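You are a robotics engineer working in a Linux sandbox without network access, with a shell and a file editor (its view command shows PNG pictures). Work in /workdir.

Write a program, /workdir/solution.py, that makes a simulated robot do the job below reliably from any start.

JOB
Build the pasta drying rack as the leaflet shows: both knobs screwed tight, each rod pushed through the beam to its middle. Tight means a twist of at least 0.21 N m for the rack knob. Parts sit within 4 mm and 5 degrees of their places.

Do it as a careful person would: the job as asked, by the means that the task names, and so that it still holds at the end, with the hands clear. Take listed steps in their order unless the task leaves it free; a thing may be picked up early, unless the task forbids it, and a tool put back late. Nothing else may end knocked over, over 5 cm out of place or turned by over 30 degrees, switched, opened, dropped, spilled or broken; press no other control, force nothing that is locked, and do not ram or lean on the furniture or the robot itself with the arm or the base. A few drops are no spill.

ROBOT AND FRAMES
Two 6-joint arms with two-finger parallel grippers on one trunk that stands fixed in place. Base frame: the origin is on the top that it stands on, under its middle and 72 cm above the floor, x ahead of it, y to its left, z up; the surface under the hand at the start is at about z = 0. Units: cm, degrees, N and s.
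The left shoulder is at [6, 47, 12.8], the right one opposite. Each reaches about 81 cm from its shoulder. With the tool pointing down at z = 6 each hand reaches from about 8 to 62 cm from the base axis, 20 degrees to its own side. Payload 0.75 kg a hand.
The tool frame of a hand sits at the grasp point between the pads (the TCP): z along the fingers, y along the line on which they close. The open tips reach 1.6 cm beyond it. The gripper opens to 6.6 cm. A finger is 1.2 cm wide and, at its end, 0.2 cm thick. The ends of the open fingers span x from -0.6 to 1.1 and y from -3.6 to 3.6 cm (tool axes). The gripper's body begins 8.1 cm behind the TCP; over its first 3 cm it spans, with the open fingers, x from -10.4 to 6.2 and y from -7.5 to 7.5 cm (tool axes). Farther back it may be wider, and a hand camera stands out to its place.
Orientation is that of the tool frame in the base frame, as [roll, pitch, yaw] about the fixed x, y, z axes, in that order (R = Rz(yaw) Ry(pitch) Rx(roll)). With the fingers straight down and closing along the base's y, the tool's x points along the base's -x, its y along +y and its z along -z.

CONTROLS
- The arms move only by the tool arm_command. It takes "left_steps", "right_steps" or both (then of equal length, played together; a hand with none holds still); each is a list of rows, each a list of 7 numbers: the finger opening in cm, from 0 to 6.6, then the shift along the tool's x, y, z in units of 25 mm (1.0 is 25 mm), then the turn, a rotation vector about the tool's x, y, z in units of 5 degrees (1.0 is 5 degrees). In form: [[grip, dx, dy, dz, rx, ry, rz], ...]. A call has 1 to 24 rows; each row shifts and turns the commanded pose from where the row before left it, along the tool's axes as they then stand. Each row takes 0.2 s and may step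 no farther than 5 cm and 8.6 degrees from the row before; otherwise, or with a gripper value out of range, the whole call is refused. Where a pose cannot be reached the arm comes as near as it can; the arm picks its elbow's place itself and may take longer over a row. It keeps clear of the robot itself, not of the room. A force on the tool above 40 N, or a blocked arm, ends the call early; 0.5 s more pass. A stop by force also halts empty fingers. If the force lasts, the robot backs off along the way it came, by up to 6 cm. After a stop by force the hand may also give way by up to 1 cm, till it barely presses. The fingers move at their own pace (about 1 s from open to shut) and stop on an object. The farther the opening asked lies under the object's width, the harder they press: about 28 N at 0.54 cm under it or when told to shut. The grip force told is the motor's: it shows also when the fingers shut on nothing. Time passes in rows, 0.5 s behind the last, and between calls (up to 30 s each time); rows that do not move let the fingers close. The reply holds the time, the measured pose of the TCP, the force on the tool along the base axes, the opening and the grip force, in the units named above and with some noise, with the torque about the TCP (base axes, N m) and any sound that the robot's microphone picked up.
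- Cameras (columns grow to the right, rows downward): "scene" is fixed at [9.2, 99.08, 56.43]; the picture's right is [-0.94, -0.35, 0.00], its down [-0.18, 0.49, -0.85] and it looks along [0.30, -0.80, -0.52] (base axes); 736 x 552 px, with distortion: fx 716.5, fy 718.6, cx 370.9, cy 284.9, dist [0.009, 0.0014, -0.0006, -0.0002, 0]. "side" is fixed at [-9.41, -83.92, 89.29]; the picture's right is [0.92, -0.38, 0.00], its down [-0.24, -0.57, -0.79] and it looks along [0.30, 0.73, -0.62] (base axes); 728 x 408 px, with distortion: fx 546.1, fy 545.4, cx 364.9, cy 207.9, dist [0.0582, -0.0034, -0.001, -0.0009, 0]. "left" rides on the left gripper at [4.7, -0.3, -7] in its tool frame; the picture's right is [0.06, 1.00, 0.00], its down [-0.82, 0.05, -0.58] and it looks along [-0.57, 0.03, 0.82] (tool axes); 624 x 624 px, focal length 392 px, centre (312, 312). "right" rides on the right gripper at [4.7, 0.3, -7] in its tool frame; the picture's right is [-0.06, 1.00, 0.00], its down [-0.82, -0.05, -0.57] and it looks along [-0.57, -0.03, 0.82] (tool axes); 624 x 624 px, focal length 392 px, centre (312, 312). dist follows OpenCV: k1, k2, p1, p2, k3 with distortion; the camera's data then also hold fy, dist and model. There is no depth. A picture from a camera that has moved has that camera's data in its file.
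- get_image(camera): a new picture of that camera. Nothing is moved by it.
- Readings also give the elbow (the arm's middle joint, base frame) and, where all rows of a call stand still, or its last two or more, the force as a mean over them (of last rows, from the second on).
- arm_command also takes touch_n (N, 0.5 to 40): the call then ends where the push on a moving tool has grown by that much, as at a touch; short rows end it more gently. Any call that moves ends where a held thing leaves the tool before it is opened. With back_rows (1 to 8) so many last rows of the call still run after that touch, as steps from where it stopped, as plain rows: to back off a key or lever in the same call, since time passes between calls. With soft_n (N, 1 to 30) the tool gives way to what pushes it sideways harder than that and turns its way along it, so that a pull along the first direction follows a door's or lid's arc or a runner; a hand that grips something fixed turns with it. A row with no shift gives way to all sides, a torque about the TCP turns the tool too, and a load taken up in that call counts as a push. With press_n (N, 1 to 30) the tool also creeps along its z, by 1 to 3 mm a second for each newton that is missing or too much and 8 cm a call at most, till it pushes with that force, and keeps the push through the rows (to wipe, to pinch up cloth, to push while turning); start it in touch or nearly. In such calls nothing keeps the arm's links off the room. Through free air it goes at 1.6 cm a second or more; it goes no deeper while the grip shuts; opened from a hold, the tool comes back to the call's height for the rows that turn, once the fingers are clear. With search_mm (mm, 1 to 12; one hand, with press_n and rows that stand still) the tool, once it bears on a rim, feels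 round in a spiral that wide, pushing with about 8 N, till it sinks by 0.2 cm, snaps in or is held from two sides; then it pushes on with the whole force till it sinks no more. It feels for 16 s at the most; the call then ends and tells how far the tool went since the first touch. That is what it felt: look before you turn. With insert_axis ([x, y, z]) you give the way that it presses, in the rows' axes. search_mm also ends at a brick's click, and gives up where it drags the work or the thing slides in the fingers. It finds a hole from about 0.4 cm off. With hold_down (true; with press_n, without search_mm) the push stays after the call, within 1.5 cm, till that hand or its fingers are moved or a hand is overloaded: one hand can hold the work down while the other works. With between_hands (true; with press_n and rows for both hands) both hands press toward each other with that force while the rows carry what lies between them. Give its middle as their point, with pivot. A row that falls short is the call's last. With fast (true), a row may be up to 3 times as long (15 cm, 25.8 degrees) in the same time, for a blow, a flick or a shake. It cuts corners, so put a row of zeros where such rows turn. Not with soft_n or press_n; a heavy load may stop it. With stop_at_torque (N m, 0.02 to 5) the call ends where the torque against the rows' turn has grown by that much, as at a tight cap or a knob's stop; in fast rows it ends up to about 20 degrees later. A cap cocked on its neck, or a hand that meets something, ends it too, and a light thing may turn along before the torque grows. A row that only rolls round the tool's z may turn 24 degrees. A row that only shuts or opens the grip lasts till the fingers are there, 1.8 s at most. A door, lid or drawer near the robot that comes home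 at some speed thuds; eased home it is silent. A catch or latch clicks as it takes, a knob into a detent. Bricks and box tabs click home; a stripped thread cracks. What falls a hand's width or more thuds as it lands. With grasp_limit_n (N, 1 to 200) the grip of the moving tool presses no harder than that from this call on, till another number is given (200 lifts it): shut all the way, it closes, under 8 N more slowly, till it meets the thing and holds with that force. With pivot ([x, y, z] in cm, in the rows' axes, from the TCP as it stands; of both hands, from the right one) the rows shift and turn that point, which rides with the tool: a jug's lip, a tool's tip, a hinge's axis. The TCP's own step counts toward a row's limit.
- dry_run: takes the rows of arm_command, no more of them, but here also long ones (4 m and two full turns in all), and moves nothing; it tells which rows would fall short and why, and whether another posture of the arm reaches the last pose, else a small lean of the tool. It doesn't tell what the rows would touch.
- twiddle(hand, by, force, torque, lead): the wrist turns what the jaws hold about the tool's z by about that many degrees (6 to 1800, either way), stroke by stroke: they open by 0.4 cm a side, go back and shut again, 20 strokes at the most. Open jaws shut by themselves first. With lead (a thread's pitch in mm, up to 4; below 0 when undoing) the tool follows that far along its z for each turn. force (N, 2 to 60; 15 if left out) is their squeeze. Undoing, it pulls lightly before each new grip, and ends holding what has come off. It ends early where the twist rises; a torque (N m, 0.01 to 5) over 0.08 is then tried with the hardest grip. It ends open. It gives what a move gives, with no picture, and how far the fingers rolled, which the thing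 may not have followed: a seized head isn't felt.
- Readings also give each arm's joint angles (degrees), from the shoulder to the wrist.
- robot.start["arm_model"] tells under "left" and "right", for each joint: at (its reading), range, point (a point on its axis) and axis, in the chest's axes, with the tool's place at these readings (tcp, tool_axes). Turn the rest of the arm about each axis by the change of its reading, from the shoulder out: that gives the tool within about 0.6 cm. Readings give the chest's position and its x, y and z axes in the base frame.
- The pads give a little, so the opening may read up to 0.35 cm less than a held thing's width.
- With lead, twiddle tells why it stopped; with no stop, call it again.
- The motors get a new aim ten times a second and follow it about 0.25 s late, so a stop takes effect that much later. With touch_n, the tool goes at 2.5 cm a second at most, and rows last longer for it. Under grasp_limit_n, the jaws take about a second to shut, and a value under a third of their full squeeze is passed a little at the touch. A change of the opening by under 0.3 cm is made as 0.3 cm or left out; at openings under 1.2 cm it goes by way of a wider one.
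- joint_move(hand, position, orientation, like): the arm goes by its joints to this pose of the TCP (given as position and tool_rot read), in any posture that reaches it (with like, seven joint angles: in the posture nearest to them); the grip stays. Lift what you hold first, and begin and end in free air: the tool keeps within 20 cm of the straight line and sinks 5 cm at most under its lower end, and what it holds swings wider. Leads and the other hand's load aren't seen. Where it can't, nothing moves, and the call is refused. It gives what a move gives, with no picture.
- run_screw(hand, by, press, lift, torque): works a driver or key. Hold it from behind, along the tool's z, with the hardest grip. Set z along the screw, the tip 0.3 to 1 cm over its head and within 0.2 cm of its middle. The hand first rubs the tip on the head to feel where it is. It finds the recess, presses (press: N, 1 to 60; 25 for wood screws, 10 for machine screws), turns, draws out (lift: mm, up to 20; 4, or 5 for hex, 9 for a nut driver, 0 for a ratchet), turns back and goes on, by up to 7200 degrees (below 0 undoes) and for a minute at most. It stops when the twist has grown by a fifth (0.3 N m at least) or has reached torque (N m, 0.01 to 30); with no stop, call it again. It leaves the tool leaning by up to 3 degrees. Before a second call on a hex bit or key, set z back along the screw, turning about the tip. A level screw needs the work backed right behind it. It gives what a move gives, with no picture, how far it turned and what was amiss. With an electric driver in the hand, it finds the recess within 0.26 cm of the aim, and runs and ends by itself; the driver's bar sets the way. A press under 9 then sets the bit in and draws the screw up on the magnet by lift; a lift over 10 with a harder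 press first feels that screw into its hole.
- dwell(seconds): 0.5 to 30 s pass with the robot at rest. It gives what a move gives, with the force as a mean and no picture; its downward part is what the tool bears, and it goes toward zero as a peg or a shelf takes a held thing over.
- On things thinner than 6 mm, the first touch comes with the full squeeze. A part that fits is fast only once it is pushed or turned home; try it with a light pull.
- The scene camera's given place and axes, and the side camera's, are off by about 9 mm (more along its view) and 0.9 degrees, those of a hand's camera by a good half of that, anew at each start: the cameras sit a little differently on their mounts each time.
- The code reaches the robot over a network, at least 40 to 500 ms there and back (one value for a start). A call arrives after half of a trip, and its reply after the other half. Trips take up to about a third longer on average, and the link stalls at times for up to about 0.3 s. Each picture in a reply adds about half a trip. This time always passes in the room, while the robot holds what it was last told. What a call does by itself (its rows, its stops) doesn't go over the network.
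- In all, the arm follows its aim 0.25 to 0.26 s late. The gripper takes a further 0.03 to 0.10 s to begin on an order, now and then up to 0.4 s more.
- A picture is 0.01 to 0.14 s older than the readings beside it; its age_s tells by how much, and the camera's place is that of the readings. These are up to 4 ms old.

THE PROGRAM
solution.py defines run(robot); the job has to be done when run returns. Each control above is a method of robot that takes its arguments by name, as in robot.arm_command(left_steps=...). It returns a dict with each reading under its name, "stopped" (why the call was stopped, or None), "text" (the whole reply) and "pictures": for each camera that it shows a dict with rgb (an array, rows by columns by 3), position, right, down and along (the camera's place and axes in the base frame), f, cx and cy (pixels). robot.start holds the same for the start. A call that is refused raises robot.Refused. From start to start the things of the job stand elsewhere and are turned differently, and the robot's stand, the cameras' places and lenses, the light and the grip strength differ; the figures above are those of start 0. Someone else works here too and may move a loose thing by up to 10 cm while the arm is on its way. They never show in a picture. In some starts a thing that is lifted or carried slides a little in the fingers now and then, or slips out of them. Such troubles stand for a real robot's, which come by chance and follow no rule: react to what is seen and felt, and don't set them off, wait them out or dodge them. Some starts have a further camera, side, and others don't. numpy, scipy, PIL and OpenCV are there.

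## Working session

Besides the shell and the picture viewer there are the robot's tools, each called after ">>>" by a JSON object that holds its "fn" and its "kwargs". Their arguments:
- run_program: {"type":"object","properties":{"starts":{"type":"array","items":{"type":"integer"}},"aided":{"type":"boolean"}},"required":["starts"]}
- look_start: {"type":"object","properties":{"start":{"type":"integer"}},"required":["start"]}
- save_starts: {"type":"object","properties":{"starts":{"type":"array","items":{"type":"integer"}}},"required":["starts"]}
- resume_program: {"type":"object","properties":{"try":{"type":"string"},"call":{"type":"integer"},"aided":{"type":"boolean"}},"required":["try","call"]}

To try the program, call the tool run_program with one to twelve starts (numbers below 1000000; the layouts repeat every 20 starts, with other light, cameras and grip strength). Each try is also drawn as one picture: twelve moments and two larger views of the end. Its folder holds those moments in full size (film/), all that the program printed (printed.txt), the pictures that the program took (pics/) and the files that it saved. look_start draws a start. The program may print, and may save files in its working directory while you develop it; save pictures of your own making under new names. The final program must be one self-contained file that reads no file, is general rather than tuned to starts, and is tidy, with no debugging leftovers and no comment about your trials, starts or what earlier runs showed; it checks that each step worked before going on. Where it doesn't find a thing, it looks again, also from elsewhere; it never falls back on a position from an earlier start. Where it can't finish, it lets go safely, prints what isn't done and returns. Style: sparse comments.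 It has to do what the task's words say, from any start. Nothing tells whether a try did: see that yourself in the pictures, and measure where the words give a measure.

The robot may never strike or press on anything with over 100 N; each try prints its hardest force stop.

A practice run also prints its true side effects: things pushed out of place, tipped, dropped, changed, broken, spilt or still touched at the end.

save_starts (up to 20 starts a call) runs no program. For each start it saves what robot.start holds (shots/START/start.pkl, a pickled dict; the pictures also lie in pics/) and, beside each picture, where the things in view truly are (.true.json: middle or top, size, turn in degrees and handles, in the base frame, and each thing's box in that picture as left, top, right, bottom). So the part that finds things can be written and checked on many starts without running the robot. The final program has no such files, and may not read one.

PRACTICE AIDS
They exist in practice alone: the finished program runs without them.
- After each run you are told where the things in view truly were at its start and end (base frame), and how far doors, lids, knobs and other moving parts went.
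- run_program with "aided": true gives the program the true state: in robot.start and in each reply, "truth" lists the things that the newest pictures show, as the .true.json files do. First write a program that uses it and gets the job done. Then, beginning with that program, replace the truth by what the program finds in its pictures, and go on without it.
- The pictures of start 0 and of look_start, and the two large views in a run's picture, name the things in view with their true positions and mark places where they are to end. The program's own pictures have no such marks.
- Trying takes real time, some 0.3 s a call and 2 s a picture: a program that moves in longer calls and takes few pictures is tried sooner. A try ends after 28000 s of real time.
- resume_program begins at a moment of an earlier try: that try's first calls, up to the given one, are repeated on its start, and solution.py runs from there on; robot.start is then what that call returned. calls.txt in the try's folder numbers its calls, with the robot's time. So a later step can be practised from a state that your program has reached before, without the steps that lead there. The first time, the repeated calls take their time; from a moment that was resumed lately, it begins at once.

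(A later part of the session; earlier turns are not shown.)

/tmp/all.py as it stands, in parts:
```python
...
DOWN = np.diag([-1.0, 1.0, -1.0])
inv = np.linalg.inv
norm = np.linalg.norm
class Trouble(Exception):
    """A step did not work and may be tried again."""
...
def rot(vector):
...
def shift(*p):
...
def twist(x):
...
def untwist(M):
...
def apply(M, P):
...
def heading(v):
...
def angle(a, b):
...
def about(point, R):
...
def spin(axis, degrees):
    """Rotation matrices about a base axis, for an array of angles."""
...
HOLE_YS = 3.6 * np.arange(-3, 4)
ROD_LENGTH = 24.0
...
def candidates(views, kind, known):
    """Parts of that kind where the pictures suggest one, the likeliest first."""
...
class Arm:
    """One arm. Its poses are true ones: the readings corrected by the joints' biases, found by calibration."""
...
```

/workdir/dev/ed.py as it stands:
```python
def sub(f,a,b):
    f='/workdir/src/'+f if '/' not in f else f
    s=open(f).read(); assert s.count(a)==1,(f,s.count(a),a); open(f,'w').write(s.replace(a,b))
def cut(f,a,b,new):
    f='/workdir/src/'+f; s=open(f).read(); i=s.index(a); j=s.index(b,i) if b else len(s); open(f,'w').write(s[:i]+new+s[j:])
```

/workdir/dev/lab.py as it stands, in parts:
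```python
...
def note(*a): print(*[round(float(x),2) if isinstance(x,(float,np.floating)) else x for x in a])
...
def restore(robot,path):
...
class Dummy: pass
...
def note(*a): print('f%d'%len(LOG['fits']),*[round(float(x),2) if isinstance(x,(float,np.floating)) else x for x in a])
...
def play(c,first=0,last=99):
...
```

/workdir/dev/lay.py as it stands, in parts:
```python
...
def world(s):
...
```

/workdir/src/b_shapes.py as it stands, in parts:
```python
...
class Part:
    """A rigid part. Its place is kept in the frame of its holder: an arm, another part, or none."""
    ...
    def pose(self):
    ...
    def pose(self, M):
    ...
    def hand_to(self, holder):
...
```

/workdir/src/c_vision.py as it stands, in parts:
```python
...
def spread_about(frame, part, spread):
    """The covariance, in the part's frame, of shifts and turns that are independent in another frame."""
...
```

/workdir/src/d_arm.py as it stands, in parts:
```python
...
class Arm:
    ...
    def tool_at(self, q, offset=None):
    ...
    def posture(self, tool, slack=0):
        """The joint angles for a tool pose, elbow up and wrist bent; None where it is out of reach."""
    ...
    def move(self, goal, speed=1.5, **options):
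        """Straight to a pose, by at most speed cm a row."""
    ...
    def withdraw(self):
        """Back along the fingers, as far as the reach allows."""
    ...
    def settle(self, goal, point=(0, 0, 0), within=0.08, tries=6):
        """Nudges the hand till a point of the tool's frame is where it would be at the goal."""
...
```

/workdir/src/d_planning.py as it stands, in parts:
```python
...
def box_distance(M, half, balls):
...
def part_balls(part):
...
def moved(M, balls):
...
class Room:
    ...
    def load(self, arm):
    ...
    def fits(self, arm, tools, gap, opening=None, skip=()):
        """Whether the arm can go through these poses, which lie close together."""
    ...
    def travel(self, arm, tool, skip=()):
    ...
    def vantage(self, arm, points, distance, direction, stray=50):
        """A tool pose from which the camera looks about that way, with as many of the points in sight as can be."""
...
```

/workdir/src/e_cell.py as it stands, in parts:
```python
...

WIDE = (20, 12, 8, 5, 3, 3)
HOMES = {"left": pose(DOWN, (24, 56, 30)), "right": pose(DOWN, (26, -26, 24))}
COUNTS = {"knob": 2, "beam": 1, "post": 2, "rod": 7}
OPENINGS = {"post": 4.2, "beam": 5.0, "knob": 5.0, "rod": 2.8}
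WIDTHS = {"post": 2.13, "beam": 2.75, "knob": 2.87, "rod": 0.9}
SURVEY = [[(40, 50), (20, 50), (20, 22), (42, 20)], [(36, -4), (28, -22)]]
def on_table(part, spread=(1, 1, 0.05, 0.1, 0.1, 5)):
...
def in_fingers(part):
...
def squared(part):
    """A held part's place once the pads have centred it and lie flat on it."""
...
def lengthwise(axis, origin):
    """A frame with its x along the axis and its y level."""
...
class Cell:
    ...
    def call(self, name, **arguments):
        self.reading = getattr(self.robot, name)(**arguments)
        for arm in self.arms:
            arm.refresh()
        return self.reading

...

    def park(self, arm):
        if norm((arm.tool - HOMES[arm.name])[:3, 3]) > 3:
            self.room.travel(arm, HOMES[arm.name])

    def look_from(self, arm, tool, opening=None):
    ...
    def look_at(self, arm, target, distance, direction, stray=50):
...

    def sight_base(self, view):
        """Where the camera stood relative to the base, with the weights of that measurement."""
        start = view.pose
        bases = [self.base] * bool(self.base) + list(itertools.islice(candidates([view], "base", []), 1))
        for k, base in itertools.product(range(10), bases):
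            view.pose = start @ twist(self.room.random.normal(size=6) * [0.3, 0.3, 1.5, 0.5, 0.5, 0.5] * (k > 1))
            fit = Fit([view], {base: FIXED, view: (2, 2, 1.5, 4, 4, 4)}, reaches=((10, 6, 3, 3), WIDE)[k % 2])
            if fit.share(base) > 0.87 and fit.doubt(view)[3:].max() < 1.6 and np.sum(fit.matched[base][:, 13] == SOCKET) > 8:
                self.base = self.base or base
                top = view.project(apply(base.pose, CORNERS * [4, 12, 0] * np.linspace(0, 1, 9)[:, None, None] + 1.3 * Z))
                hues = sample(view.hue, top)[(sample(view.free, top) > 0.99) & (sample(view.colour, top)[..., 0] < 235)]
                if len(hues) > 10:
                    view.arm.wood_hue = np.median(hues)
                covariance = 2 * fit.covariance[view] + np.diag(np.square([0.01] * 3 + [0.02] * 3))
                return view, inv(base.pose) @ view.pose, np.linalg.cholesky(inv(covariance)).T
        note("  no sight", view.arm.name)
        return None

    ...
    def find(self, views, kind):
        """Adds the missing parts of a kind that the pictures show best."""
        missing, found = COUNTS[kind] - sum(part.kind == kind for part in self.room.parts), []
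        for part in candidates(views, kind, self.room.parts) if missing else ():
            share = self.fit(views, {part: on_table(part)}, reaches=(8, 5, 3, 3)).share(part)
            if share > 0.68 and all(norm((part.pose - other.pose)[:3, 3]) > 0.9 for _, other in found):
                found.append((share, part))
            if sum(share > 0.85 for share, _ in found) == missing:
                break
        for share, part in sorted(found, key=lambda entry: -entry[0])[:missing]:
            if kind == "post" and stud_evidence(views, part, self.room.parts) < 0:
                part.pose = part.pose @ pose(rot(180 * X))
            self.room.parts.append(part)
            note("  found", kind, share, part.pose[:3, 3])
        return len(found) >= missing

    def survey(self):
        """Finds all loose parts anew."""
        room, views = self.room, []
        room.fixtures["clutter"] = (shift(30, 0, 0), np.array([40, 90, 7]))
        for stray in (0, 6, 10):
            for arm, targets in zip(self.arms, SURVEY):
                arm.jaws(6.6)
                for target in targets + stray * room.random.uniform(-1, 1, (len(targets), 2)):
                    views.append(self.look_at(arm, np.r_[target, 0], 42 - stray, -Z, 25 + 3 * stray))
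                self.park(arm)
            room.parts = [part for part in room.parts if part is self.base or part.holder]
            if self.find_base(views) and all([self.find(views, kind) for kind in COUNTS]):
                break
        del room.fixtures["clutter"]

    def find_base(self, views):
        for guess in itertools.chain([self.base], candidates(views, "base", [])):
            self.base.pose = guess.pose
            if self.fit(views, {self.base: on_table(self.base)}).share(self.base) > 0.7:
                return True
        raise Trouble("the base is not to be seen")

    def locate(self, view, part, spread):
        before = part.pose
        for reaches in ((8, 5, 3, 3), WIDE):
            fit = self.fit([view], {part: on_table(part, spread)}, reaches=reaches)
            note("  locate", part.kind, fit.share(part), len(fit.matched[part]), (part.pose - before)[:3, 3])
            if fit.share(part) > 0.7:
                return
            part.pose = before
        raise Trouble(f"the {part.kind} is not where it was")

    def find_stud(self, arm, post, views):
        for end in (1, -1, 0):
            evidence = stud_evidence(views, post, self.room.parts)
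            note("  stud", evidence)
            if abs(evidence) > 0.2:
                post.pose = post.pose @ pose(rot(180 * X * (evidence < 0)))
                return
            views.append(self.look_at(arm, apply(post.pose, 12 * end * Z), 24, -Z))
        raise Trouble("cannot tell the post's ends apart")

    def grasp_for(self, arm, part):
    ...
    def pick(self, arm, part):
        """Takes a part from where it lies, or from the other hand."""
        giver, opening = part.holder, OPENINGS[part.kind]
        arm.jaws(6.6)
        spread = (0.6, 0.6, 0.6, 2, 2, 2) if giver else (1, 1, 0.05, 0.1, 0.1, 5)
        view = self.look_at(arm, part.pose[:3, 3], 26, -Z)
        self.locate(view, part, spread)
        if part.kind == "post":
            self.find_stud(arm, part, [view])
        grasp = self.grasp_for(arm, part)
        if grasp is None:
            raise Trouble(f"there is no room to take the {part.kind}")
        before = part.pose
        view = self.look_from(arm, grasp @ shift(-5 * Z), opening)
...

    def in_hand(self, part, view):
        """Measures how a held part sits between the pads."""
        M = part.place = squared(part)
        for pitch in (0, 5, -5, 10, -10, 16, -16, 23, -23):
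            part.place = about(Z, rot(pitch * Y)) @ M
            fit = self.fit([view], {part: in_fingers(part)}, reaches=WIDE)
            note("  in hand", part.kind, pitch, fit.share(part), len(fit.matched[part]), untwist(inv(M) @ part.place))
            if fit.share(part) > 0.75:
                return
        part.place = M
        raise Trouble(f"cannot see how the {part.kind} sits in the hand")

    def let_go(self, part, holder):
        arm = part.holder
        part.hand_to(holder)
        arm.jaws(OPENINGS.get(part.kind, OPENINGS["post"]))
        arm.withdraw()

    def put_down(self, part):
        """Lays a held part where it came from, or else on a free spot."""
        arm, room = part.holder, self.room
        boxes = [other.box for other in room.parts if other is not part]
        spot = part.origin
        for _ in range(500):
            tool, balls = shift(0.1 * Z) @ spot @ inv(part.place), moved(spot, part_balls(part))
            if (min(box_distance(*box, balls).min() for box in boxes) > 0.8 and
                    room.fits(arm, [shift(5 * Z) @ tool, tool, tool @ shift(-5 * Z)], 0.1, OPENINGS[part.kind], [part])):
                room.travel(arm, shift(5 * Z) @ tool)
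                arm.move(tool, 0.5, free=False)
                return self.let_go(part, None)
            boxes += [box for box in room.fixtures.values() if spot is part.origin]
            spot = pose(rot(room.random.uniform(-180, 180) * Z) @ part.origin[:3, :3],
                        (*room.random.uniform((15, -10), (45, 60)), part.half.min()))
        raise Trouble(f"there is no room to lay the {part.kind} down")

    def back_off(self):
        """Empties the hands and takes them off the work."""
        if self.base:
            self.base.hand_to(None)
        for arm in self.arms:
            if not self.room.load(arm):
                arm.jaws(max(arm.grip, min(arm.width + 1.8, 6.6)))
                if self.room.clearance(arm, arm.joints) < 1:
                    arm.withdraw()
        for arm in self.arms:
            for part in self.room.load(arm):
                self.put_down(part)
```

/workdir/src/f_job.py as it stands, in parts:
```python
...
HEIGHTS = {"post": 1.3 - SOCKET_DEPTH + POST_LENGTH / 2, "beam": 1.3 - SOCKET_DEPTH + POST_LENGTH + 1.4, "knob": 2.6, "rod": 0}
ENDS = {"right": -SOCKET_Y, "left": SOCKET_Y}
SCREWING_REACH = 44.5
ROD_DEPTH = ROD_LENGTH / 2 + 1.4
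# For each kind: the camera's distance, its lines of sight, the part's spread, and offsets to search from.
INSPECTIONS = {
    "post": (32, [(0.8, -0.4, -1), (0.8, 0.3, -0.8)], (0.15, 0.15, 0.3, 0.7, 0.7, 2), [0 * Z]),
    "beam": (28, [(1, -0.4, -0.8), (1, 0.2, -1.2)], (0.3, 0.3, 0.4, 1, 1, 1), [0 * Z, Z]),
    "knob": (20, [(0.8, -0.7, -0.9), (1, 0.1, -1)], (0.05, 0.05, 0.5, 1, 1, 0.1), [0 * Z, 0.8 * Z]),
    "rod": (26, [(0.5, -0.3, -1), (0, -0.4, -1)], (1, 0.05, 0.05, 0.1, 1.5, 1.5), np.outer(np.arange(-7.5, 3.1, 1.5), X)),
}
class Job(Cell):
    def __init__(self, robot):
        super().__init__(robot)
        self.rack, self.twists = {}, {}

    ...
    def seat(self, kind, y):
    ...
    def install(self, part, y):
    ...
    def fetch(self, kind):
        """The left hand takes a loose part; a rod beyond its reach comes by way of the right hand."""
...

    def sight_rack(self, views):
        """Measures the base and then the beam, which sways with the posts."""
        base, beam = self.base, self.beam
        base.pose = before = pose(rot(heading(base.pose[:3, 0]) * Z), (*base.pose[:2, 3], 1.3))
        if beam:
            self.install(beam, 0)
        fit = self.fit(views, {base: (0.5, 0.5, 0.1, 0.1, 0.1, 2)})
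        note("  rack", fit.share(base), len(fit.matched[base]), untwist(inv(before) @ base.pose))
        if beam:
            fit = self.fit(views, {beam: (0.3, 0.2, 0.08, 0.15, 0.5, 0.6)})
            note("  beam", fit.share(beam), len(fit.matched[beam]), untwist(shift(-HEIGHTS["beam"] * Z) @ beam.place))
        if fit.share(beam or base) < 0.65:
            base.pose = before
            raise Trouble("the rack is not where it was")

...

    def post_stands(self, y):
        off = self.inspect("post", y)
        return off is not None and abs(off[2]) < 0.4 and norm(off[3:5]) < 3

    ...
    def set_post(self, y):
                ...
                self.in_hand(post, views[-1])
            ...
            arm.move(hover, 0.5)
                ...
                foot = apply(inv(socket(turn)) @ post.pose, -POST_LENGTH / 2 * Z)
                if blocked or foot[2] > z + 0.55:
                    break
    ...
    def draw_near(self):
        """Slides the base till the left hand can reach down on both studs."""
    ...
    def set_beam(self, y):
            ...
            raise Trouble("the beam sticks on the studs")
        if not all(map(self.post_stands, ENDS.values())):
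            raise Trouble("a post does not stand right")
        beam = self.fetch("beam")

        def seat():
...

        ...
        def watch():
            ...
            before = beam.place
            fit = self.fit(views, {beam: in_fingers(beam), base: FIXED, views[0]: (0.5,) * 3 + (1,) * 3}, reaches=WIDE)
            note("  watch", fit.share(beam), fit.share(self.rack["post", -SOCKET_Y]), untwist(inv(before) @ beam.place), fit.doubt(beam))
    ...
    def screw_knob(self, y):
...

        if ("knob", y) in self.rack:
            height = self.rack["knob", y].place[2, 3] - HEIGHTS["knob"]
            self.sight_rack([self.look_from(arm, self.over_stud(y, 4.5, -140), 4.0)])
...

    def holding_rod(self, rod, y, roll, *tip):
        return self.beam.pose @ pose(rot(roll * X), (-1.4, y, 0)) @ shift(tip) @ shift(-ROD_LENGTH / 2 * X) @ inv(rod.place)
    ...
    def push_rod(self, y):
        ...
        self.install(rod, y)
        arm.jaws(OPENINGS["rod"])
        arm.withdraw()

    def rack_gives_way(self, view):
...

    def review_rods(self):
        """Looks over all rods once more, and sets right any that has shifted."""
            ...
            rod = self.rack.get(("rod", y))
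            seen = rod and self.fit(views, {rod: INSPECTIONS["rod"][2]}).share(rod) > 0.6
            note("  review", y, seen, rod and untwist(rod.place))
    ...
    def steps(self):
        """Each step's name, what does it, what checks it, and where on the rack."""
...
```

```bash
cd /workdir/dev; cat > e2.py <<'EOF'
from ed import *
# ---------------- cell
sub('e_cell.py','WIDE = (20, 12, 8, 5, 3, 3)\n','NEAR, WIDE = (8, 5, 3, 3), (20, 12, 8, 5, 3, 3)\n')
sub('e_cell.py','''    def sight_base(self, view):''','''    def best_fit(self, views, part, spread, places, enough=1.0, searches=(NEAR,), others=None):
        """Fits a part from each of several starting places, till one is good enough; keeps the best."""
        results = []
        for part.place, reaches in itertools.product(places, searches):
            fit = self.fit(views, {part: spread}, others, reaches=reaches)
            if fit.share(part) > enough:
                return fit
            results.append((fit, part.place))
        fit, part.place = max(results, key=lambda result: result[0].tally[part][0] * result[0].share(part))
        return fit

    def sight_base(self, view):''')
sub('e_cell.py','reaches=(8, 5, 3, 3)).share(part)','reaches=NEAR).share(part)')
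cut('e_cell.py','    def survey(self):','    def find_stud(','''    def survey(self):
        """Finds all loose parts anew. While one is missing, the places where it may be stuck are kept clear of."""
        room, views = self.room, []
        room.fixtures["clutter"] = (shift(30, 0, 0), np.array([40, 90, 7]))
        for stray in (0, 6, 10):
            for arm, targets in zip(self.arms, SURVEY):
                arm.jaws(6.6)
                for target in targets + stray * room.random.uniform(-1, 1, (len(targets), 2)):
                    views.append(self.look_at(arm, np.r_[target, 0], 42 - stray, -Z, 25 + 3 * stray))
                self.park(arm)
            ghosts = [part for part in room.parts if part.ghost]
            self.find_base(views)
            room.parts = [part for part in room.parts if part is self.base or part.holder]
            if all([self.find(views, kind) for kind in COUNTS]):
                break
            room.parts += ghosts
        del room.fixtures["clutter"]

    def find_base(self, views):
        base, before = self.base, self.base.pose
        guesses = [guess.pose for guess in itertools.islice(candidates(views, "base", []), 3)]
        nearby = [before @ twist(x) for x in self.room.random.normal(size=(30, 6)) * [1.5, 1.5, 0, 0, 0, 7]]
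        others = [part for part in self.room.parts if part.holder]
        fit = self.best_fit(views, base, on_table(base), [before] + guesses + nearby, 0.75, (WIDE,), others)
        note("  base", fit.share(base), untwist(inv(before) @ base.pose))
        if fit.share(base) < 0.55:
            base.pose = before
            raise Trouble("the base is not to be seen")

    def locate(self, view, part, spread):
        before = part.place
        fit = self.best_fit([view], part, on_table(part, spread), [before], 0.75, (NEAR, WIDE))
        note("  locate", part.kind, fit.share(part), len(fit.matched[part]), untwist(inv(before) @ part.place), fit.doubt(part)[:3].max())
        if fit.share(part) < 0.55:
            part.place = before
            raise Trouble(f"the {part.kind} is not where it was")

''')
sub('e_cell.py','view = self.look_at(arm, part.pose[:3, 3], 26, -Z)','view = self.look_at(arm, part.spine, 28, -Z)')
cut('e_cell.py','    def in_hand(','    def let_go(','''    def in_hand(self, part, view):
        """Measures how a held part sits between the pads."""
        M = part.place = squared(part)
        places = [about(Z, rot(pitch * Y)) @ M for pitch in (0, 5, -5, 10, -10, 16, -16, 23, -23)]
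        fit = self.best_fit([view], part, in_fingers(part), places, 0.8, (NEAR, WIDE))
        note("  in hand", part.kind, fit.share(part), len(fit.matched[part]), untwist(inv(M) @ part.place))
        if fit.share(part) < 0.55:
            part.place = M
            raise Trouble(f"cannot see how the {part.kind} sits in the hand")

''')
cut('e_cell.py','    def put_down(','    def back_off(','''    def put_down(self, part):
        """Lays a held part where it came from, or else where another part lay."""
        arm, room, spots = part.holder, self.room, [part.origin]
        for other in room.parts:
            if other.origin is not None and other.kind == part.kind:
                spots.append(other.origin)
            elif other.origin is not None and (other.kind, part.kind) == ("post", "rod"):
                spots.append(lengthwise(other.origin[:3, 2], (*other.origin[:2, 3], 0.5)))
        if part.kind in ("rod", "knob"):
            turns = [rot(180 * k * Z) @ rot(roll * X) for roll in (0, 20, -20, 40, -40) for k in (0, 1)]
            turns = turns if part.kind == "rod" else spin(2, np.arange(0, 360, 30))
            spots = [spot @ pose(R) for spot in spots for R in turns]
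        boxes = [other.box for other in room.parts if other is not part and other.origin is not part.origin]
        for (gap, lift, stray), spot in itertools.product(((0.6, 0.1, 0), (0.2, 0.5, 1), (0, 1.2, 2), (-9, 2.5, 3)), spots * 4):
            spot = shift(*room.random.normal(size=2) * stray * (part.kind != "rod"), lift) @ spot
            tool, balls = spot @ inv(part.place), moved(spot, part_balls(part))
            if (min(box_distance(*box, balls).min() for box in boxes) > gap and
                    room.fits(arm, [shift(5 * Z) @ tool, tool, tool @ shift(-3 * Z)], 0.05, OPENINGS[part.kind], [part])):
                room.travel(arm, shift(5 * Z) @ tool)
                arm.move(tool, 0.5, free=False)
                return self.let_go(part, None)
        raise Trouble(f"there is no room to lay the {part.kind} down")

''')
sub('e_cell.py','if other is not part and other.origin is not part.origin]','if other is not part]')
# ---------------- job
sub('f_job.py','''ROD_DEPTH = ROD_LENGTH / 2 + 1.4
''','''# Spreads: how far the base may have been nudged, the beam swayed, the right camera's place mistaken, a rod moved in its hole.
NUDGE, SWAY = (0.5, 0.5, 0.1, 0.1, 0.1, 2), (0.4, 0.2, 0.08, 0.15, 0.8, 1)
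MISTAKE, PLAY = (0.5, 0.5, 0.5, 1, 1, 1), (1, 0.05, 0.05, 0.1, 1.5, 1.5)
''')
sub('f_job.py','(1, 0.05, 0.05, 0.1, 1.5, 1.5), np.outer(np.arange(-7.5, 3.1, 1.5), X)),','PLAY, np.outer(np.arange(-12, 3.1, 1.5), X)),')
sub('f_job.py','self.rack, self.twists = {}, {}','self.rack, self.twists, self.outlook = {}, {}, None')
cut('f_job.py','    def sight_rack(','    def post_stands(','''    def sight_rack(self, views, with_beam=True):
        """Measures the base and then the beam, which sways with the posts."""
        base, beam = self.base, with_beam and self.beam
        base.pose = before = pose(rot(heading(base.pose[:3, 0]) * Z), (*base.pose[:2, 3], 1.3))
        if beam:
            self.install(beam, 0)
        fit = self.fit(views, {base: NUDGE})
        note("  rack", fit.share(base), len(fit.matched[base]), untwist(inv(before) @ base.pose))
        if beam:
            fit = self.sight_beam(views)
        if fit.share(beam or base) < 0.55:
            base.pose = before
            raise Trouble("the rack is not where it was")

    def sight_beam(self, views):
        leaning = [pose(rot(lean * Y)) @ shift(HEIGHTS["beam"] * Z) for lean in (0, 1.5, -1.5, 3, 4.5)]
        fit = self.best_fit(views, self.beam, SWAY, [self.beam.place] + leaning, 0.85)
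        note("  beam", fit.share(self.beam), len(fit.matched[self.beam]), untwist(shift(-HEIGHTS["beam"] * Z) @ self.beam.place))
        return fit

    def inspect(self, kind, y):
        """How far the part at a seat of the rack is off its place; None if it is not there."""
        room, (holder, place) = self.room, self.seat(kind, y)
        distance, directions, spread, offsets = INSPECTIONS[kind]
        part = Part(kind, place)
        part.holder = holder
        self.left.jaws(6.6)
        views = [self.look_at(self.left, part.spine, distance, self.base.pose[:3, :3] @ direction, 30) for direction in directions]
        self.sight_rack(views, kind != "beam")
        known = self.rack.pop((kind, y), None)
        others = [other for other in room.parts if not other.ghost and other is not known]
        fit = self.best_fit(views, part, spread, [place @ shift(offset) for offset in offsets], others=others)
        note("  inspect", kind, y, len(fit.matched[part]), fit.share(part), fit.doubt(part)[:3].max(), untwist(inv(place) @ part.place))
        if fit.share(part) < (0.35 if kind == "knob" else 0.55):
            if known:
                known.hand_to(None)
            return None
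        room.parts, self.rack[kind, y], part.origin = others + [part], part, known and known.origin
        if fit.doubt(part)[:3].max() > 0.25:
            raise Trouble(f"cannot make out how the {kind} sits")
        return untwist(inv(place) @ part.place)

''')
sub('f_job.py','foot[2] > z + 0.55','foot[2] > z + 0.8')
sub('f_job.py','views[0]: (0.5,) * 3 + (1,) * 3}','views[0]: MISTAKE}')
sub('f_job.py','''        if not all(map(self.post_stands, ENDS.values())):
            raise Trouble("a post does not stand right")
''','''        if not all(map(self.post_stands, ENDS.values())):
            raise Trouble("a post does not stand right")
        self.draw_near()
''')
sub('f_job.py','''        if ("knob", y) in self.rack:
            height''','''        self.draw_near()
        if ("knob", y) in self.rack:
            height''')
cut('f_job.py','    def holding_rod(','    def review_rods(','''    def post_observer(self, y):
        """Puts the right camera beside the rack, where it sees the whole way of that rod."""
        points = apply(self.beam.pose, [(x, y, 0) for x in (-16, -8, 0, 6, 12)] + [(0, y, -22)])
        distance = max(34, norm(points[2] - self.right.shoulder) - 44)
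        self.right.jaws(6.6)
        self.room.travel(self.right, self.room.vantage(self.right, points, distance, self.base.pose[:3, :3] @ (0, 1, -0.8), 30))

    def both_views(self, rod):
        """Measures the rack, and the rod if it is held, with both cameras. This ties the right camera to the left hand."""
        base, views = self.base, [self.right.look(), self.left.look()]
        base.pose = pose(rot(heading(base.pose[:3, 0]) * Z), (*base.pose[:2, 3], 1.3))
        self.install(self.beam, 0)
        spreads = {base: NUDGE, self.beam: SWAY, views[0]: MISTAKE}
        if rod.holder is self.left:
            self.in_hand(rod, views[1])
            spreads[rod] = in_fingers(rod)
        fit = self.fit(views, spreads, reaches=WIDE)
        note("  both", fit.share(base), fit.share(self.beam), fit.share(rod), untwist(shift(-HEIGHTS["beam"] * Z) @ self.beam.place), untwist(inv(views[0].tool @ self.right.mount) @ views[0].pose))
        if fit.share(self.beam) < 0.4:
            raise Trouble("the rack is not where it was")
        self.outlook = views[0].tool = views[0].pose @ inv(self.right.mount)
        return views

    def side_view(self):
        """A picture from the right camera, with the beam measured in it."""
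        view = self.right.look()
        view.tool = self.outlook
        self.sight_beam([view])
        return view

    def calmest_roll(self, rod, way, opening):
        """The hand's roll about the rod with which the arm goes along a way best."""
        arm, costs = self.left, {}
        for roll in range(-70, 71, 10):
            tools = way(roll)
            if self.room.fits(arm, [tools[0] @ shift(-4 * Z), *tools, tools[-1] @ shift(-4 * Z)], 0.3, opening, [rod]):
                costs[roll] = np.abs(np.diff([arm.posture(tool) for tool in tools], axis=0)).max() + abs(roll) / 10
        note("  rolls", list(costs), costs and min(costs, key=costs.get))
        if not costs:
            raise Trouble("there is no room to work on the rod")
        return min(costs, key=costs.get)

    def start_rod(self, y):
        """Puts a rod into its hole, as far as it goes without pushing the rack back."""
        arm, rod = self.left, self.fetch("rod")

        def holding(roll, *tip):
            return beam @ pose(rot(roll * X), (-1.4, y, 0)) @ shift(tip) @ shift(-ROD_LENGTH / 2 * X) @ inv(rod.place)

        self.post_observer(y)
        beam = self.beam.pose
        roll = self.calmest_roll(rod, lambda roll: [holding(roll, x, 0, 0) for x in range(-4, 7)], OPENINGS["rod"])
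        self.room.travel(arm, holding(roll, -4, 0, -1))
        for _ in range(4):
            for tip in ((-2.5, 0, -1), (-0.8, 0, -0.6)):
                arm.move(holding(roll, *tip), 0.5, rest=2)
                self.both_views(rod)
                beam = self.beam.pose
            arm.move(holding(roll, -0.5, 0, 0), 0.3)
            arm.settle(holding(roll, -0.5, 0, 0), apply(rod.place, ROD_LENGTH / 2 * X), 0.06)
            for x in np.arange(0.9, 6, 0.9):
                arm.move(holding(roll, x, 0, 0), 0.15, free=False)
                view = self.side_view()
                depth = apply(inv(self.beam.pose) @ rod.pose, ROD_LENGTH / 2 * X)[0] + 1.4
                note("  step", x, depth, apply(self.beam.place, y * Y)[0])
                if apply(self.beam.place, y * Y)[0] > 1.1:
                    break
            self.fit([view], {rod: in_fingers(rod)}, reaches=WIDE)
            hole = apply(inv(rod.pose) @ self.beam.pose, y * Y)
            note("  hole", hole)
            if depth > 2 and norm(hole[1:]) < 0.6:
                self.let_go(rod, self.beam)
                self.install(rod, y)
                rod.place = shift(-hole[0], y, 0)
                return
            arm.move(holding(roll, -2.5, 0, 0), 0.15, free=False)
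        raise Trouble("the rod does not go into its hole")

    def sight_rod(self, rod, views, offsets):
        """Measures a rod in its hole, searching from these offsets; gives its offset from the middle."""
        hole = shift(0, rod.place[1, 3], 0)
        y = HOLE_YS[np.argmin(np.abs(HOLE_YS - hole[1, 3]))]
        rod.place = shift(offsets[0], y, 0)
        spread = spread_about(self.beam.pose @ shift(y * Y), rod, PLAY)
        fit = self.best_fit(views, rod, spread, [shift(offset, y, 0) for offset in offsets])
        note("  rod", fit.share(rod), len(fit.matched[rod]), fit.doubt(rod)[0], untwist(shift(-y * Y) @ rod.place))
        if fit.share(rod) < 0.5:
            raise Trouble("the rod is not in its hole")
        return rod.place[0, 3]

    def draw_back(self, rod):
        """Pulls back a rod that has gone in too far."""
        arm, grasp = self.left, self.grasp_for(self.left, rod)
        if grasp is None:
            raise Trouble("there is no room to grip the rod")
        self.look_from(arm, grasp @ shift(-5 * Z), OPENINGS["rod"])
        arm.move(grasp, 0.5)
        arm.settle(grasp, within=0.06)
        arm.jaws(0)
        arm.move(shift(-(rod.place[0, 3] + 1.5) * rod.pose[:3, 0]) @ arm.tool, 0.2, free=False)
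        rod.place = shift(-(rod.place[0, 3] + 1) * X) @ rod.place
        self.let_go(rod, self.beam, arm)

    def push_rod(self, y):
        """Pushes a rod by its end, in strokes, with the edge of the fingers."""
        arm, lead = self.left, 0

        def pushing(roll, ahead):
            R = self.beam.pose[:3, :3] @ rot(roll * X) @ rot(-18 * Y) @ DOWN
            end = apply(rod.pose, (ahead - ROD_LENGTH / 2) * X) + 0.04 * ahead * Z
            return pose(R, end + R @ (0.55, 0, -0.3))

        if ("rod", y) in self.rack:
            self.post_observer(y)
        else:
            self.start_rod(y)
        rod = self.rack["rod", y]
        if rod.place[0, 3] > 0:
            self.draw_back(rod)
        off = rod.place[0, 3]
        roll = self.calmest_roll(rod, lambda roll: [pushing(roll, x) for x in np.arange(-2, 1 - off)], 0.4)
        self.room.travel(arm, pushing(roll, -2) @ shift(-4 * Z))
        self.call("dwell", seconds=0.5)
        off = self.sight_rod(rod, y, self.both_views(rod), off + np.array([0, -0.8, 0.8]))
        arm.jaws(0.4)
        arm.move(pushing(roll, -1.2), 0.6)
        for _ in range(10):
            if off > -0.17:
                break
            aim = min(off + 3, -1.2) if off < -1.9 else 0
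            arm.move(pushing(roll, -0.4), 0.3)
            arm.move(pushing(roll, aim - off + lead), 0.2, free=False, rest=1)
            arm.move(pushing(roll, aim - off + lead - 0.8), 0.3, rest=1)
            off = self.sight_rod(rod, y, [self.side_view()], np.arange(aim + 0.4, off - 0.5, -0.8))
            # The frame gives way before the rod slides, so short strokes are made up for only by halves.
            lead += aim - off if off > aim else min(aim - off, 0.8) / 2 * (aim == 0)
            note("  stroke", aim, off, lead)
        arm.move(pushing(roll, -2), 0.5)
        arm.withdraw()
        self.park(self.right)

''')
sub('f_job.py','''    def sight_rod(self, rod, views, offsets):''','''    def sight_rod(self, rod, y, views, offsets):''')
sub('f_job.py','''        hole = shift(0, rod.place[1, 3], 0)
        y = HOLE_YS[np.argmin(np.abs(HOLE_YS - hole[1, 3]))]
''','')
sub('f_job.py','''        self.let_go(rod, self.beam, arm)
''','''        arm.jaws(OPENINGS["rod"])
        arm.withdraw()
''')
sub('f_job.py','{rod: INSPECTIONS["rod"][2]}','{rod: PLAY}')
EOF
cp -r ../src ../old/src_042; python3 e2.py
cat > mock.py <<'EOF'
import sys,time; sys.path.insert(0,'/workdir/dev')
import lab
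from lay import *
class F:
    matched=type('D',(dict,),{'__missing__':lambda s,k:[0]})()
    def share(s,p): return 1
    def doubt(s,p): return np.zeros(6)
def setq(a,q): a.joints=np.array(q); a.tool=a.tool_at(q)
def drive(a,path,*x,**k):
    c=a.cell; c.minslack=min(c.minslack,*map(a.slack,path)); setq(a,path[-1])
def jaws(a,o):
    a.grip=o; a.width=o
    if o==0:
        near=min((p for p in a.cell.room.parts if p.kind!='base'),key=lambda p:box_distance(p.pose,p.half,np.r_[apply(a.tool,Z),0])); a.width=WIDTHS[near.kind]
def roll(a,d,s,**k):
    setq(a,a.joints+[0,0,0,0,0,d]); a.torque=.5; return 'stop_at_torque' in k
Arm.anchor=lambda a,*x:None; Job.review_rods=lambda c:None
def inspect(c,kind,y):
    holder,place=c.seat(kind,y); d,dirs,_,_=INSPECTIONS[kind]; c.left.jaws(6.6); p=Part(kind,holder.pose@place)
    for x in dirs:
        c.look_at(c.left,p.spine,d,c.base.pose[:3,:3]@x,30)
        e=angle((holder.pose@place)[:3,3]-(c.left.tool@c.left.mount)[:3,3],c.base.pose[:3,:3]@x)
        if e>25: c.log.append(f'{kind}{e:.0f}')
    return np.zeros(6)
Job.inspect=inspect
def look(a):
    v=Dummy(); v.tool=a.tool; v.pose=a.tool@a.mount; return v
Arm.drive=drive; Arm.jaws=jaws; Arm.look=look; Arm.roll=roll
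Cell.find_stud=lambda *a:None; Cell.call=lambda *a,**k:None; Cell.fit=lambda *a,**k:F()
def survey(c): pass
Cell.survey=survey
def sight_rod(c,rod,y,views,offs):
    if len(views)==2 and EARLY: offs=[min(offs[0],EARLY)]
    rod.place=shift(offs[0]-.4*(len(views)==1),y,0); return rod.place[0,3]
Job.sight_rod=sight_rod; EARLY=0
po=Job.post_observer
def pob(c,y):
    po(c,y); cam=c.right.tool@c.right.mount; d=apply(c.beam.pose,y*Y)-cam[:3,3]; c.obs.append((norm(d),angle(d,c.base.pose[:3,:3]@(0,1,-.7))))
Job.post_observer=pob
offer=Job.offer
def of(c,r): c.log.append('H'); offer(c,r)
Job.offer=of
def n(*a):
    if a[0].strip() in('slide',): C.log.append(a[0].strip()[0]+' '.join(str(np.round(x,1)) for x in a[1:]))
    if a[0].strip()=='rolls': C.log.append('%s/%d'%(a[2],len(a[1])))
lab.note=n
for s in (map(int,sys.argv[1:]) if sys.argv[1:] else range(20)):
    c,T=world(s); C=c; c.log=[]; c.obs=[]; c.minslack=99; t0=time.time()
    for a in c.arms: setq(a,a.posture(HOMES[a.name]))
    if len([p for p in c.room.parts if p.kind=='rod'])<7: print(s,'few parts',len(c.room.parts))
    for name,step,check,*w in c.steps():
        if name=='calibration': continue
        try: step(*w); assert not check or check(*w)
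        except Trouble as e: c.log.append(f'FAIL {name}: {e}'); break
    print(s,'%.0fs'%(time.time()-t0),'slack %.0f'%c.minslack,np.max(c.obs or [(0,0)],0).round(),*c.log,flush=True)
EOF
(timeout 500 python3 mock.py 0 1 2 3 4 5 6 7 8 9 > /tmp/m1 2>&1 &  timeout 500 python3 mock.py 10 11 12 13 14 15 16 17 18 19 > /tmp/m2 2>&1; wait); cat /tmp/m1 /tmp/m2
```

```text
0 11s slack 1 [45.  2.] s[0. 5. 0.] 4.6 -90 10/4 10/4 0/4 0/6 0/5 0/7 0/4 0/7 H 0/3 0/7 H 0/3 0/6 H 0/3 0/5
1 5s slack 2 [52.  3.] -10/4 {}/0 FAIL rod 1: there is no room to work on the rod
2 21s slack 0 [44.  8.] s[ 0. 16.  0.] 3.4 -90 10/4 20/4 0/5 10/5 H 0/4 0/6 H 0/4 0/7 H 0/4 0/7 H 0/4 0/7 H 0/3 0/6
3 13s slack 3 [46.  3.] s[ 0.  16.5  0. ] 1.5 -90 -10/7 20/4 0/5 10/5 H 0/4 0/6 H 0/4 0/7 H 0/4 0/7 H 0/4 0/7 H 0/4 0/6
4 14s slack 1 [46.  3.] s[ 0. 15.  0.] 2.1 -90 -20/7 20/4 0/5 10/5 H 0/4 0/6 H 0/4 0/7 H 0/4 0/7 H 0/4 0/7 H 0/3 0/6
5 28s slack 1 [42.  9.] s[0. 7. 0.] 4.2 -90 10/5 10/4 0/4 0/6 0/5 0/7 H 0/4 0/7 H 0/4 0/7 H 0/3 0/7 H 0/3 0/6
6 18s slack 2 [44.  3.] s[0. 4. 0.] 3.5 -90 10/5 10/4 0/4 0/6 0/5 0/7 0/5 0/7 H 0/4 0/7 H 0/3 0/7 H 0/3 0/6
7 13s slack 1 [42.  2.] s[ 0. 12.  0.] 2.1 -90 0/5 0/5 0/3 0/6 0/4 FAIL rod 3: no clear way for the left arm
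8 13s slack 1 [45.  3.] s[0.  3.5 0. ] 2.0 -90 10/4 10/4 0/4 0/6 0/4 0/7 0/5 0/7 0/4 0/7 H 0/3 0/6 H 0/3 0/6
9 34s slack 3 [42.  8.] s[ 0.  10.5  0. ] 3.2 -90 10/4 10/4 0/4 0/6 H 0/4 0/7 H 0/4 0/7 H 0/3 0/7 H 0/3 0/6 H 0/2 0/5
10 19s slack 4 [40.  2.] s[ 0.  10.5  0. ] 2.1 -90 0/5 0/5 0/4 0/6 0/4 FAIL rod 3: no clear way for the left arm
11 27s slack 3 [41. 10.] s[ 0. 13.  0.] 4.3 -90 10/4 10/5 0/4 0/7 0/4 0/7 H 0/3 0/7 H 0/3 FAIL rod 5: no clear way for the left arm
12 15s slack 1 [41.  3.] s[0. 4. 0.] 2.3 -90 10/4 10/4 0/4 FAIL rod 2: no clear way for the left arm
13 33s slack 3 [41.  8.] s[ 0.  12.5  0. ] 2.6 -90 10/5 10/3 0/5 10/5 H 0/4 0/6 H 0/4 0/7 H 0/4 0/7 H 0/4 0/7 H 0/3 0/6
14 11s slack 1 [46.  3.] s[0.  7.5 0. ] 1.7 -90 10/4 20/3 0/4 10/5 0/4 0/6 0/5 0/7 H 0/4 0/7 H 0/4 0/7 H 0/3 0/6
15 23s slack 4 [42.  3.] s[0. 7. 0.] 6.9 -90 0/5 0/5 0/4 0/6 0/4 0/6 H 0/3 0/6 H 0/3 0/6 H 0/3 0/5 H 0/3 0/4
16 13s slack 3 [46.  4.] s[ 0. 15.  0.] 2.2 -90 10/4 10/3 0/5 10/5 H 0/4 0/6 H 0/4 0/7 H 0/4 0/7 H 0/3 0/7 H 0/3 0/6
17 21s slack 3 [44.  3.] s[ 0. 11.  0.] 3.6 -90 10/4 10/4 0/5 0/6 0/5 0/7 H 0/4 0/7 H 0/4 0/7 H 0/3 0/6 H 0/3 0/5
18 15s slack 2 [48.  4.] 10/3 20/3 0/4 10/5 0/4 0/6 0/4 0/7 0/4 0/7 0/5 0/7 0/4 0/6
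19 13s slack 4 [40.  2.] s[ 0.  13.5  0. ] 4.7 -90 0/5 0/5 0/4 FAIL rod 2: no clear way for the left arm
```

```bash
cd /workdir/dev; cat > e3.py <<'EOF'
from ed import *
cut('f_job.py','    def calmest_roll(','    def start_rod(','''    def calmest(self, rod, way, leans, opening):
        """The hand's roll about the rod, and its extra lean, with which the arm goes along a way best."""
        arm, costs = self.left, {}
        for tilt in itertools.product(range(-40, 51, 10), leans):
            tools = way(tilt)
            if self.room.fits(arm, [tools[0] @ shift(-4 * Z), *tools, tools[-1] @ shift(-4 * Z)], 0.3, opening, [rod]):
                costs[tilt] = np.abs(np.diff([arm.posture(tool) for tool in tools], axis=0)).max() + np.abs(tilt) @ (0.1, 0.3)
        note("  rolls", list(costs), costs and min(costs, key=costs.get))
        if not costs:
            raise Trouble("there is no room to work on the rod")
        return min(costs, key=costs.get)

''')
s=open('/workdir/src/f_job.py').read()
s=s.replace('holding(roll, ','holding(tilt, ').replace('pushing(roll, ','pushing(tilt, ')
open('/workdir/src/f_job.py','w').write(s)
sub('f_job.py','return beam @ pose(rot(roll * X), (-1.4, y, 0))','return beam @ pose(rot(tilt[0] * X), (-1.4, y, 0))')
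sub('f_job.py','''        self.post_observer(y)
        beam = self.beam.pose
        roll = self.calmest_roll(rod, lambda roll: [holding(tilt, x, 0, 0) for x in range(-4, 7)], OPENINGS["rod"])
        self.room.travel(arm, holding(tilt, -4, 0, -1))
''','''        beam = self.beam.pose
        tilt = self.calmest(rod, lambda tilt: [holding(tilt, x, 0, 0) for x in range(-4, 7)], [0], OPENINGS["rod"])
        self.room.travel(arm, holding(tilt, -4, 0, -1))
        self.post_observer(y)
''')
sub('f_job.py','rot(roll * X) @ rot(-18 * Y) @ DOWN\n            end','rot(tilt[0] * X) @ rot((tilt[1] - 18) * Y) @ DOWN\n            end')
sub('f_job.py','''        roll = self.calmest_roll(rod, lambda roll: [pushing(tilt, x) for x in np.arange(-2, 1 - off)], 0.4)''','''        tilt = self.calmest(rod, lambda tilt: [pushing(tilt, x) for x in np.arange(-2, 1 - off)], (0, 8, 16, 24), 0.4)''')
sub('f_job.py','''        if ("rod", y) in self.rack:
            self.post_observer(y)
        else:
            self.start_rod(y)
        rod = self.rack["rod", y]
''','''        if ("rod", y) not in self.rack:
            self.start_rod(y)
        rod = self.rack["rod", y]
''')
sub('f_job.py','''        self.room.travel(arm, pushing(tilt, -2) @ shift(-4 * Z))
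''','''        self.room.travel(arm, pushing(tilt, -2) @ shift(-4 * Z))
        self.post_observer(y)
''')
sub('f_job.py','''        distance = max(34, norm(points[2] - self.right.shoulder) - 44)
        self.right.jaws(6.6)
        self.room.travel(self.right, self.room.vantage(self.right, points, distance, self.base.pose[:3, :3] @ (0, 1, -0.8), 30))
''','''        distance = max(34, norm(points[2] - self.right.shoulder) - 44)
        if self.right.parked:
            self.right.jaws(6.6)
            self.room.travel(self.right, self.room.vantage(self.right, points, distance, self.base.pose[:3, :3] @ (0, 1, -0.8), 30))
''')
sub('f_job.py','if self.right.parked:','if self.parked(self.right):')
sub('e_cell.py','''    def park(self, arm):
        if norm((arm.tool - HOMES[arm.name])[:3, 3]) > 3:
''','''    def parked(self, arm):
        return norm((arm.tool - HOMES[arm.name])[:3, 3]) < 3

    def park(self, arm):
        if not self.parked(arm):
''')
sub('e_cell.py','''        for arm in self.arms:
            for part in self.room.load(arm):
                self.put_down(part)''','''        for arm in self.arms[::-1]:
            for part in self.room.load(arm):
                self.put_down(part)
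            self.park(arm)''')
EOF
python3 e3.py; sed -i 's/EARLY=0/EARLY=-10.8/' mock.py
(timeout 500 python3 mock.py 0 1 2 3 4 5 6 7 8 9 > /tmp/m1 2>&1 &  timeout 500 python3 mock.py 10 11 12 13 14 15 16 17 18 19 > /tmp/m2 2>&1; wait); cat /tmp/m1 /tmp/m2 | sed 's/(0, 0)/0/g; s/, 0)/)/g'
```

```text
0 9s slack 1 [45.  5.] s[0. 5. 0.] 4.6 -90 (10)/4 (10)/17 0/4 0/24 0/5 0/27 0/4 0/27 H 0/3 0/25 H 0/3 0/24 H 0/3 0/22
1 10s slack 0 [52.  5.] (-10)/4 (0, 16)/14 0/4 (20)/16 0/4 (20)/21 0/4 (10)/23 0/4 0/26 0/5 0/27 0/5 0/27
2 12s slack 0 [44.  3.] s[ 0. 16.  0.] 3.4 -90 (10)/4 (20)/20 0/5 (10)/23 H 0/4 0/26 H 0/4 0/27 H 0/4 0/27 H 0/4 0/26 H 0/3 0/23
3 11s slack 3 [46.  3.] s[ 0.  16.5  0. ] 1.5 -90 (-10)/7 (20)/21 0/5 (10)/25 H 0/4 0/26 H 0/4 0/28 H 0/4 0/27 H 0/4 0/27 H 0/4 0/25
4 12s slack 1 [46.  3.] s[ 0. 15.  0.] 2.1 -90 (-20)/7 (20)/21 0/5 (10)/23 H 0/4 0/26 H 0/4 0/28 H 0/4 0/27 H 0/4 0/26 H 0/3 0/24
5 13s slack 1 [42.  2.] s[0. 7. 0.] 4.2 -90 (10)/5 (10)/18 0/4 0/23 0/5 0/26 H 0/4 0/27 H 0/4 0/26 H 0/3 0/25 H 0/3 0/22
6 11s slack 2 [44.  3.] s[0. 4. 0.] 3.5 -90 (10)/5 (10)/18 0/4 0/23 0/5 0/26 0/5 0/27 H 0/4 0/26 H 0/3 0/25 H 0/3 0/23
7 11s slack 1 [42.  3.] s[ 0. 12.  0.] 2.1 -90 0/5 0/19 0/3 0/24 0/4 0/27 H 0/3 0/24 H 0/3 0/24 H 0/3 0/24 H 0/3 0/21
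8 10s slack 1 [45.  4.] s[0.  3.5 0. ] 2.0 -90 (10)/4 (10)/18 0/4 0/24 0/4 0/27 0/5 0/27 0/4 0/26 H 0/3 0/24 H 0/3 0/23
9 12s slack 3 [42.  3.] s[ 0.  10.5  0. ] 3.2 -90 (10)/4 (10)/18 0/4 0/24 H 0/4 0/27 H 0/4 0/27 H 0/3 0/25 H 0/3 0/24 H 0/2 0/21
10 15s slack 4 [40.  2.] s[ 0.  10.5  0. ] 2.1 -90 0/5 0/19 0/4 0/24 0/4 0/26 H 0/3 0/24 H 0/3 0/24 H 0/2 0/22 H 0/2 (-10)/17
11 12s slack 3 [41.  3.] s[ 0. 13.  0.] 4.3 -90 (10)/4 (10)/18 0/4 0/25 0/4 0/27 H 0/3 0/26 H 0/3 0/24 H 0/3 0/24 H 0/2 0/20
12 13s slack 1 [41.  3.] s[0. 4. 0.] 2.3 -90 (10)/4 (10)/17 0/4 0/25 0/5 0/27 0/4 0/26 H 0/3 0/24 H 0/3 0/24 H 0/2 0/19
13 12s slack 3 [41.  3.] s[ 0.  12.5  0. ] 2.6 -90 (10)/5 (10)/19 0/5 (10)/23 H 0/4 0/25 H 0/4 0/27 H 0/4 0/27 H 0/4 0/25 H 0/3 0/23
14 11s slack 1 [47.  3.] s[0.  7.5 0. ] 1.7 -90 (10)/4 (20)/19 0/4 (10)/23 0/4 0/25 0/5 0/27 H 0/4 0/27 H 0/4 0/26 H 0/3 0/23
15 11s slack 4 [42.  3.] s[0. 7. 0.] 6.9 -90 0/5 0/19 0/4 0/24 0/4 0/25 H 0/3 0/24 H 0/3 0/24 H 0/3 0/23 H 0/3 0/19
16 11s slack 3 [46.  3.] s[ 0. 15.  0.] 2.2 -90 (10)/4 (10)/17 0/5 (10)/22 H 0/4 0/25 H 0/4 0/27 H 0/4 0/27 H 0/3 0/25 H 0/3 0/23
17 11s slack 3 [44.  3.] s[ 0. 11.  0.] 3.6 -90 (10)/4 (10)/18 0/5 0/24 0/5 0/26 H 0/4 0/27 H 0/4 0/26 H 0/3 0/24 H 0/3 0/22
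18 9s slack 2 [48.  3.] (10)/3 (20)/16 0/4 (10)/23 0/4 0/25 0/4 0/27 0/4 0/27 0/5 0/26 0/4 0/24
19 14s slack 4 [40.  2.] s[ 0.  13.5  0. ] 4.7 -90 0/5 0/18 0/4 0/24 H 0/3 0/27 H 0/3 0/24 H 0/3 0/24 H 0/2 0/22 H 0/2 (-10)/17
```

```bash
cd /workdir; cat >> dev/lab.py <<'EOF'
def resume(robot,last=99):
    "Picks the checkpoint whose reading is that of the start."
    for f in sorted(glob.glob('/workdir/runs/0[4-9]*/c*.pkl'))[::-1]:
        if os.path.basename(f)[1:-4].isdigit():
            try: job,n=pickle.load(open(f,'rb'))
            except Exception: continue
            if abs(job.reading['t']-robot.start['t'])<0.15 and norm(np.array(job.reading['left_position'])-robot.start['left_position'])<.3: break
    else: raise SystemExit('no checkpoint')
    print('from',f); c=restore(robot,f[len('/workdir/runs/'):-4]); c.outlook=None
    for a in c.arms:
        if not hasattr(a,'blocked'): a.blocked=False; a.lag=np.tile([0,.17],(6,1))
    return c,int(os.path.basename(f)[1:-4])+1
EOF
cat > solution.py <<'EOF'
import sys,time; sys.path.insert(0,'/workdir/dev')
from lab import *
def run(robot):
    c,k=resume(robot); play(c,k,k+2)
EOF
grep checkpoint runs/041_start10/printed.txt; tail -3 runs/041_start10/calls.txt
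```

```text
== checkpoint c0 call 62 t 135.0
== checkpoint c1 call 84 t 176.9
== checkpoint c2 call 125 t 244.9
== checkpoint c3 call 167 t 320.6
== checkpoint c4 call 203 t 391.4
== checkpoint c5 call 262 t 498.9
== checkpoint c6 call 361 t 699.0
== checkpoint c7 call 450 t 878.9
== checkpoint c8 call 543 t 1045.9
== checkpoint c9 call 734 t 1369.8
971 1809.0 s dwell
972 1809.1 s get_image
973 1813.6 s arm_command
```

>>> {"fn": "resume_program", "kwargs": {"try": "041_start10", "call": 450, "aided": true}}

```text
start 10: the program ran to its end; ended at 1407 s after 291 calls; force stops 0; side effects: none; picture: runs/043_start10/film.png
truly, at the start (base frame, cm): drying rack base middle [30.2, 13.4, 1.3], turned -87.0 degrees; drilled beam middle [42.5, 15.0, 1.4], turned -99.0 degrees; rack post middle [27.0, 41.3, 1.1], turned -82.0 degrees; rack post middle [34.3, 34.4, 1.1], turned -90.0 degrees; drying rod middle [27.6, -10.4, 1.7], turned -104.0 degrees; drying rod middle [25.9, -14.1, 1.7], turned -104.0 degrees; drying rod middle [25.4, -18.1, 1.7], turned -104.0 degrees; drying rod middle [24.8, -22.1, 1.7], turned -104.0 degrees; drying rod middle [23.1, -25.8, 1.7], turned -104.0 degrees; drying rod middle [22.3, -29.7, 1.7], turned -104.0 degrees; drying rod middle [20.9, -33.5, 1.7], turned -104.0 degrees; rack knob middle [18.7, 18.0, 1.2], turned 74.0 degrees; rack knob middle [16.9, 26.0, 1.2], turned -145.0 degrees; rod rest middle [24.3, -22.1, 1.0], turned -104.0 degrees; drying rack leaflet middle [64.9, 10.2, 11.8], turned -91.0 degrees; press barrel middle [32.0, -44.5, 4.8], turned -90.0 degrees
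truly, at the end (base frame, cm): drying rack base middle [38.9, 21.3, 1.3], turned -99.0 degrees; drilled beam middle [38.9, 21.3, 23.9], turned -99.0 degrees; rack post middle [36.7, 7.5, 13.5], turned 170.0 degrees; rack post middle [41.1, 35.1, 13.5], turned 170.0 degrees; drying rod middle [40.6, 32.0, 23.8], turned -99.0 degrees; drying rod middle [40.0, 28.5, 23.8], turned -99.0 degrees; drying rod middle [25.5, -18.1, 1.7], turned -104.0 degrees; drying rod middle [24.9, -22.0, 1.7], turned -104.0 degrees; drying rod middle [23.2, -25.7, 1.7], turned -104.0 degrees; drying rod middle [22.4, -29.7, 1.7], turned -104.0 degrees; drying rod middle [20.9, -33.4, 1.7], turned -104.0 degrees; rack knob middle [41.1, 35.1, 26.5], turned -121.0 degrees; rack knob middle [36.7, 7.5, 26.5], turned -20.0 degrees; rod rest middle [24.4, -21.9, 1.0], turned -105.0 degrees; press barrel middle [32.0, -44.5, 4.8], turned -90.0 degrees; bronze pasta die middle [23.5, -44.0, 0.8], turned 0.0 degrees
```

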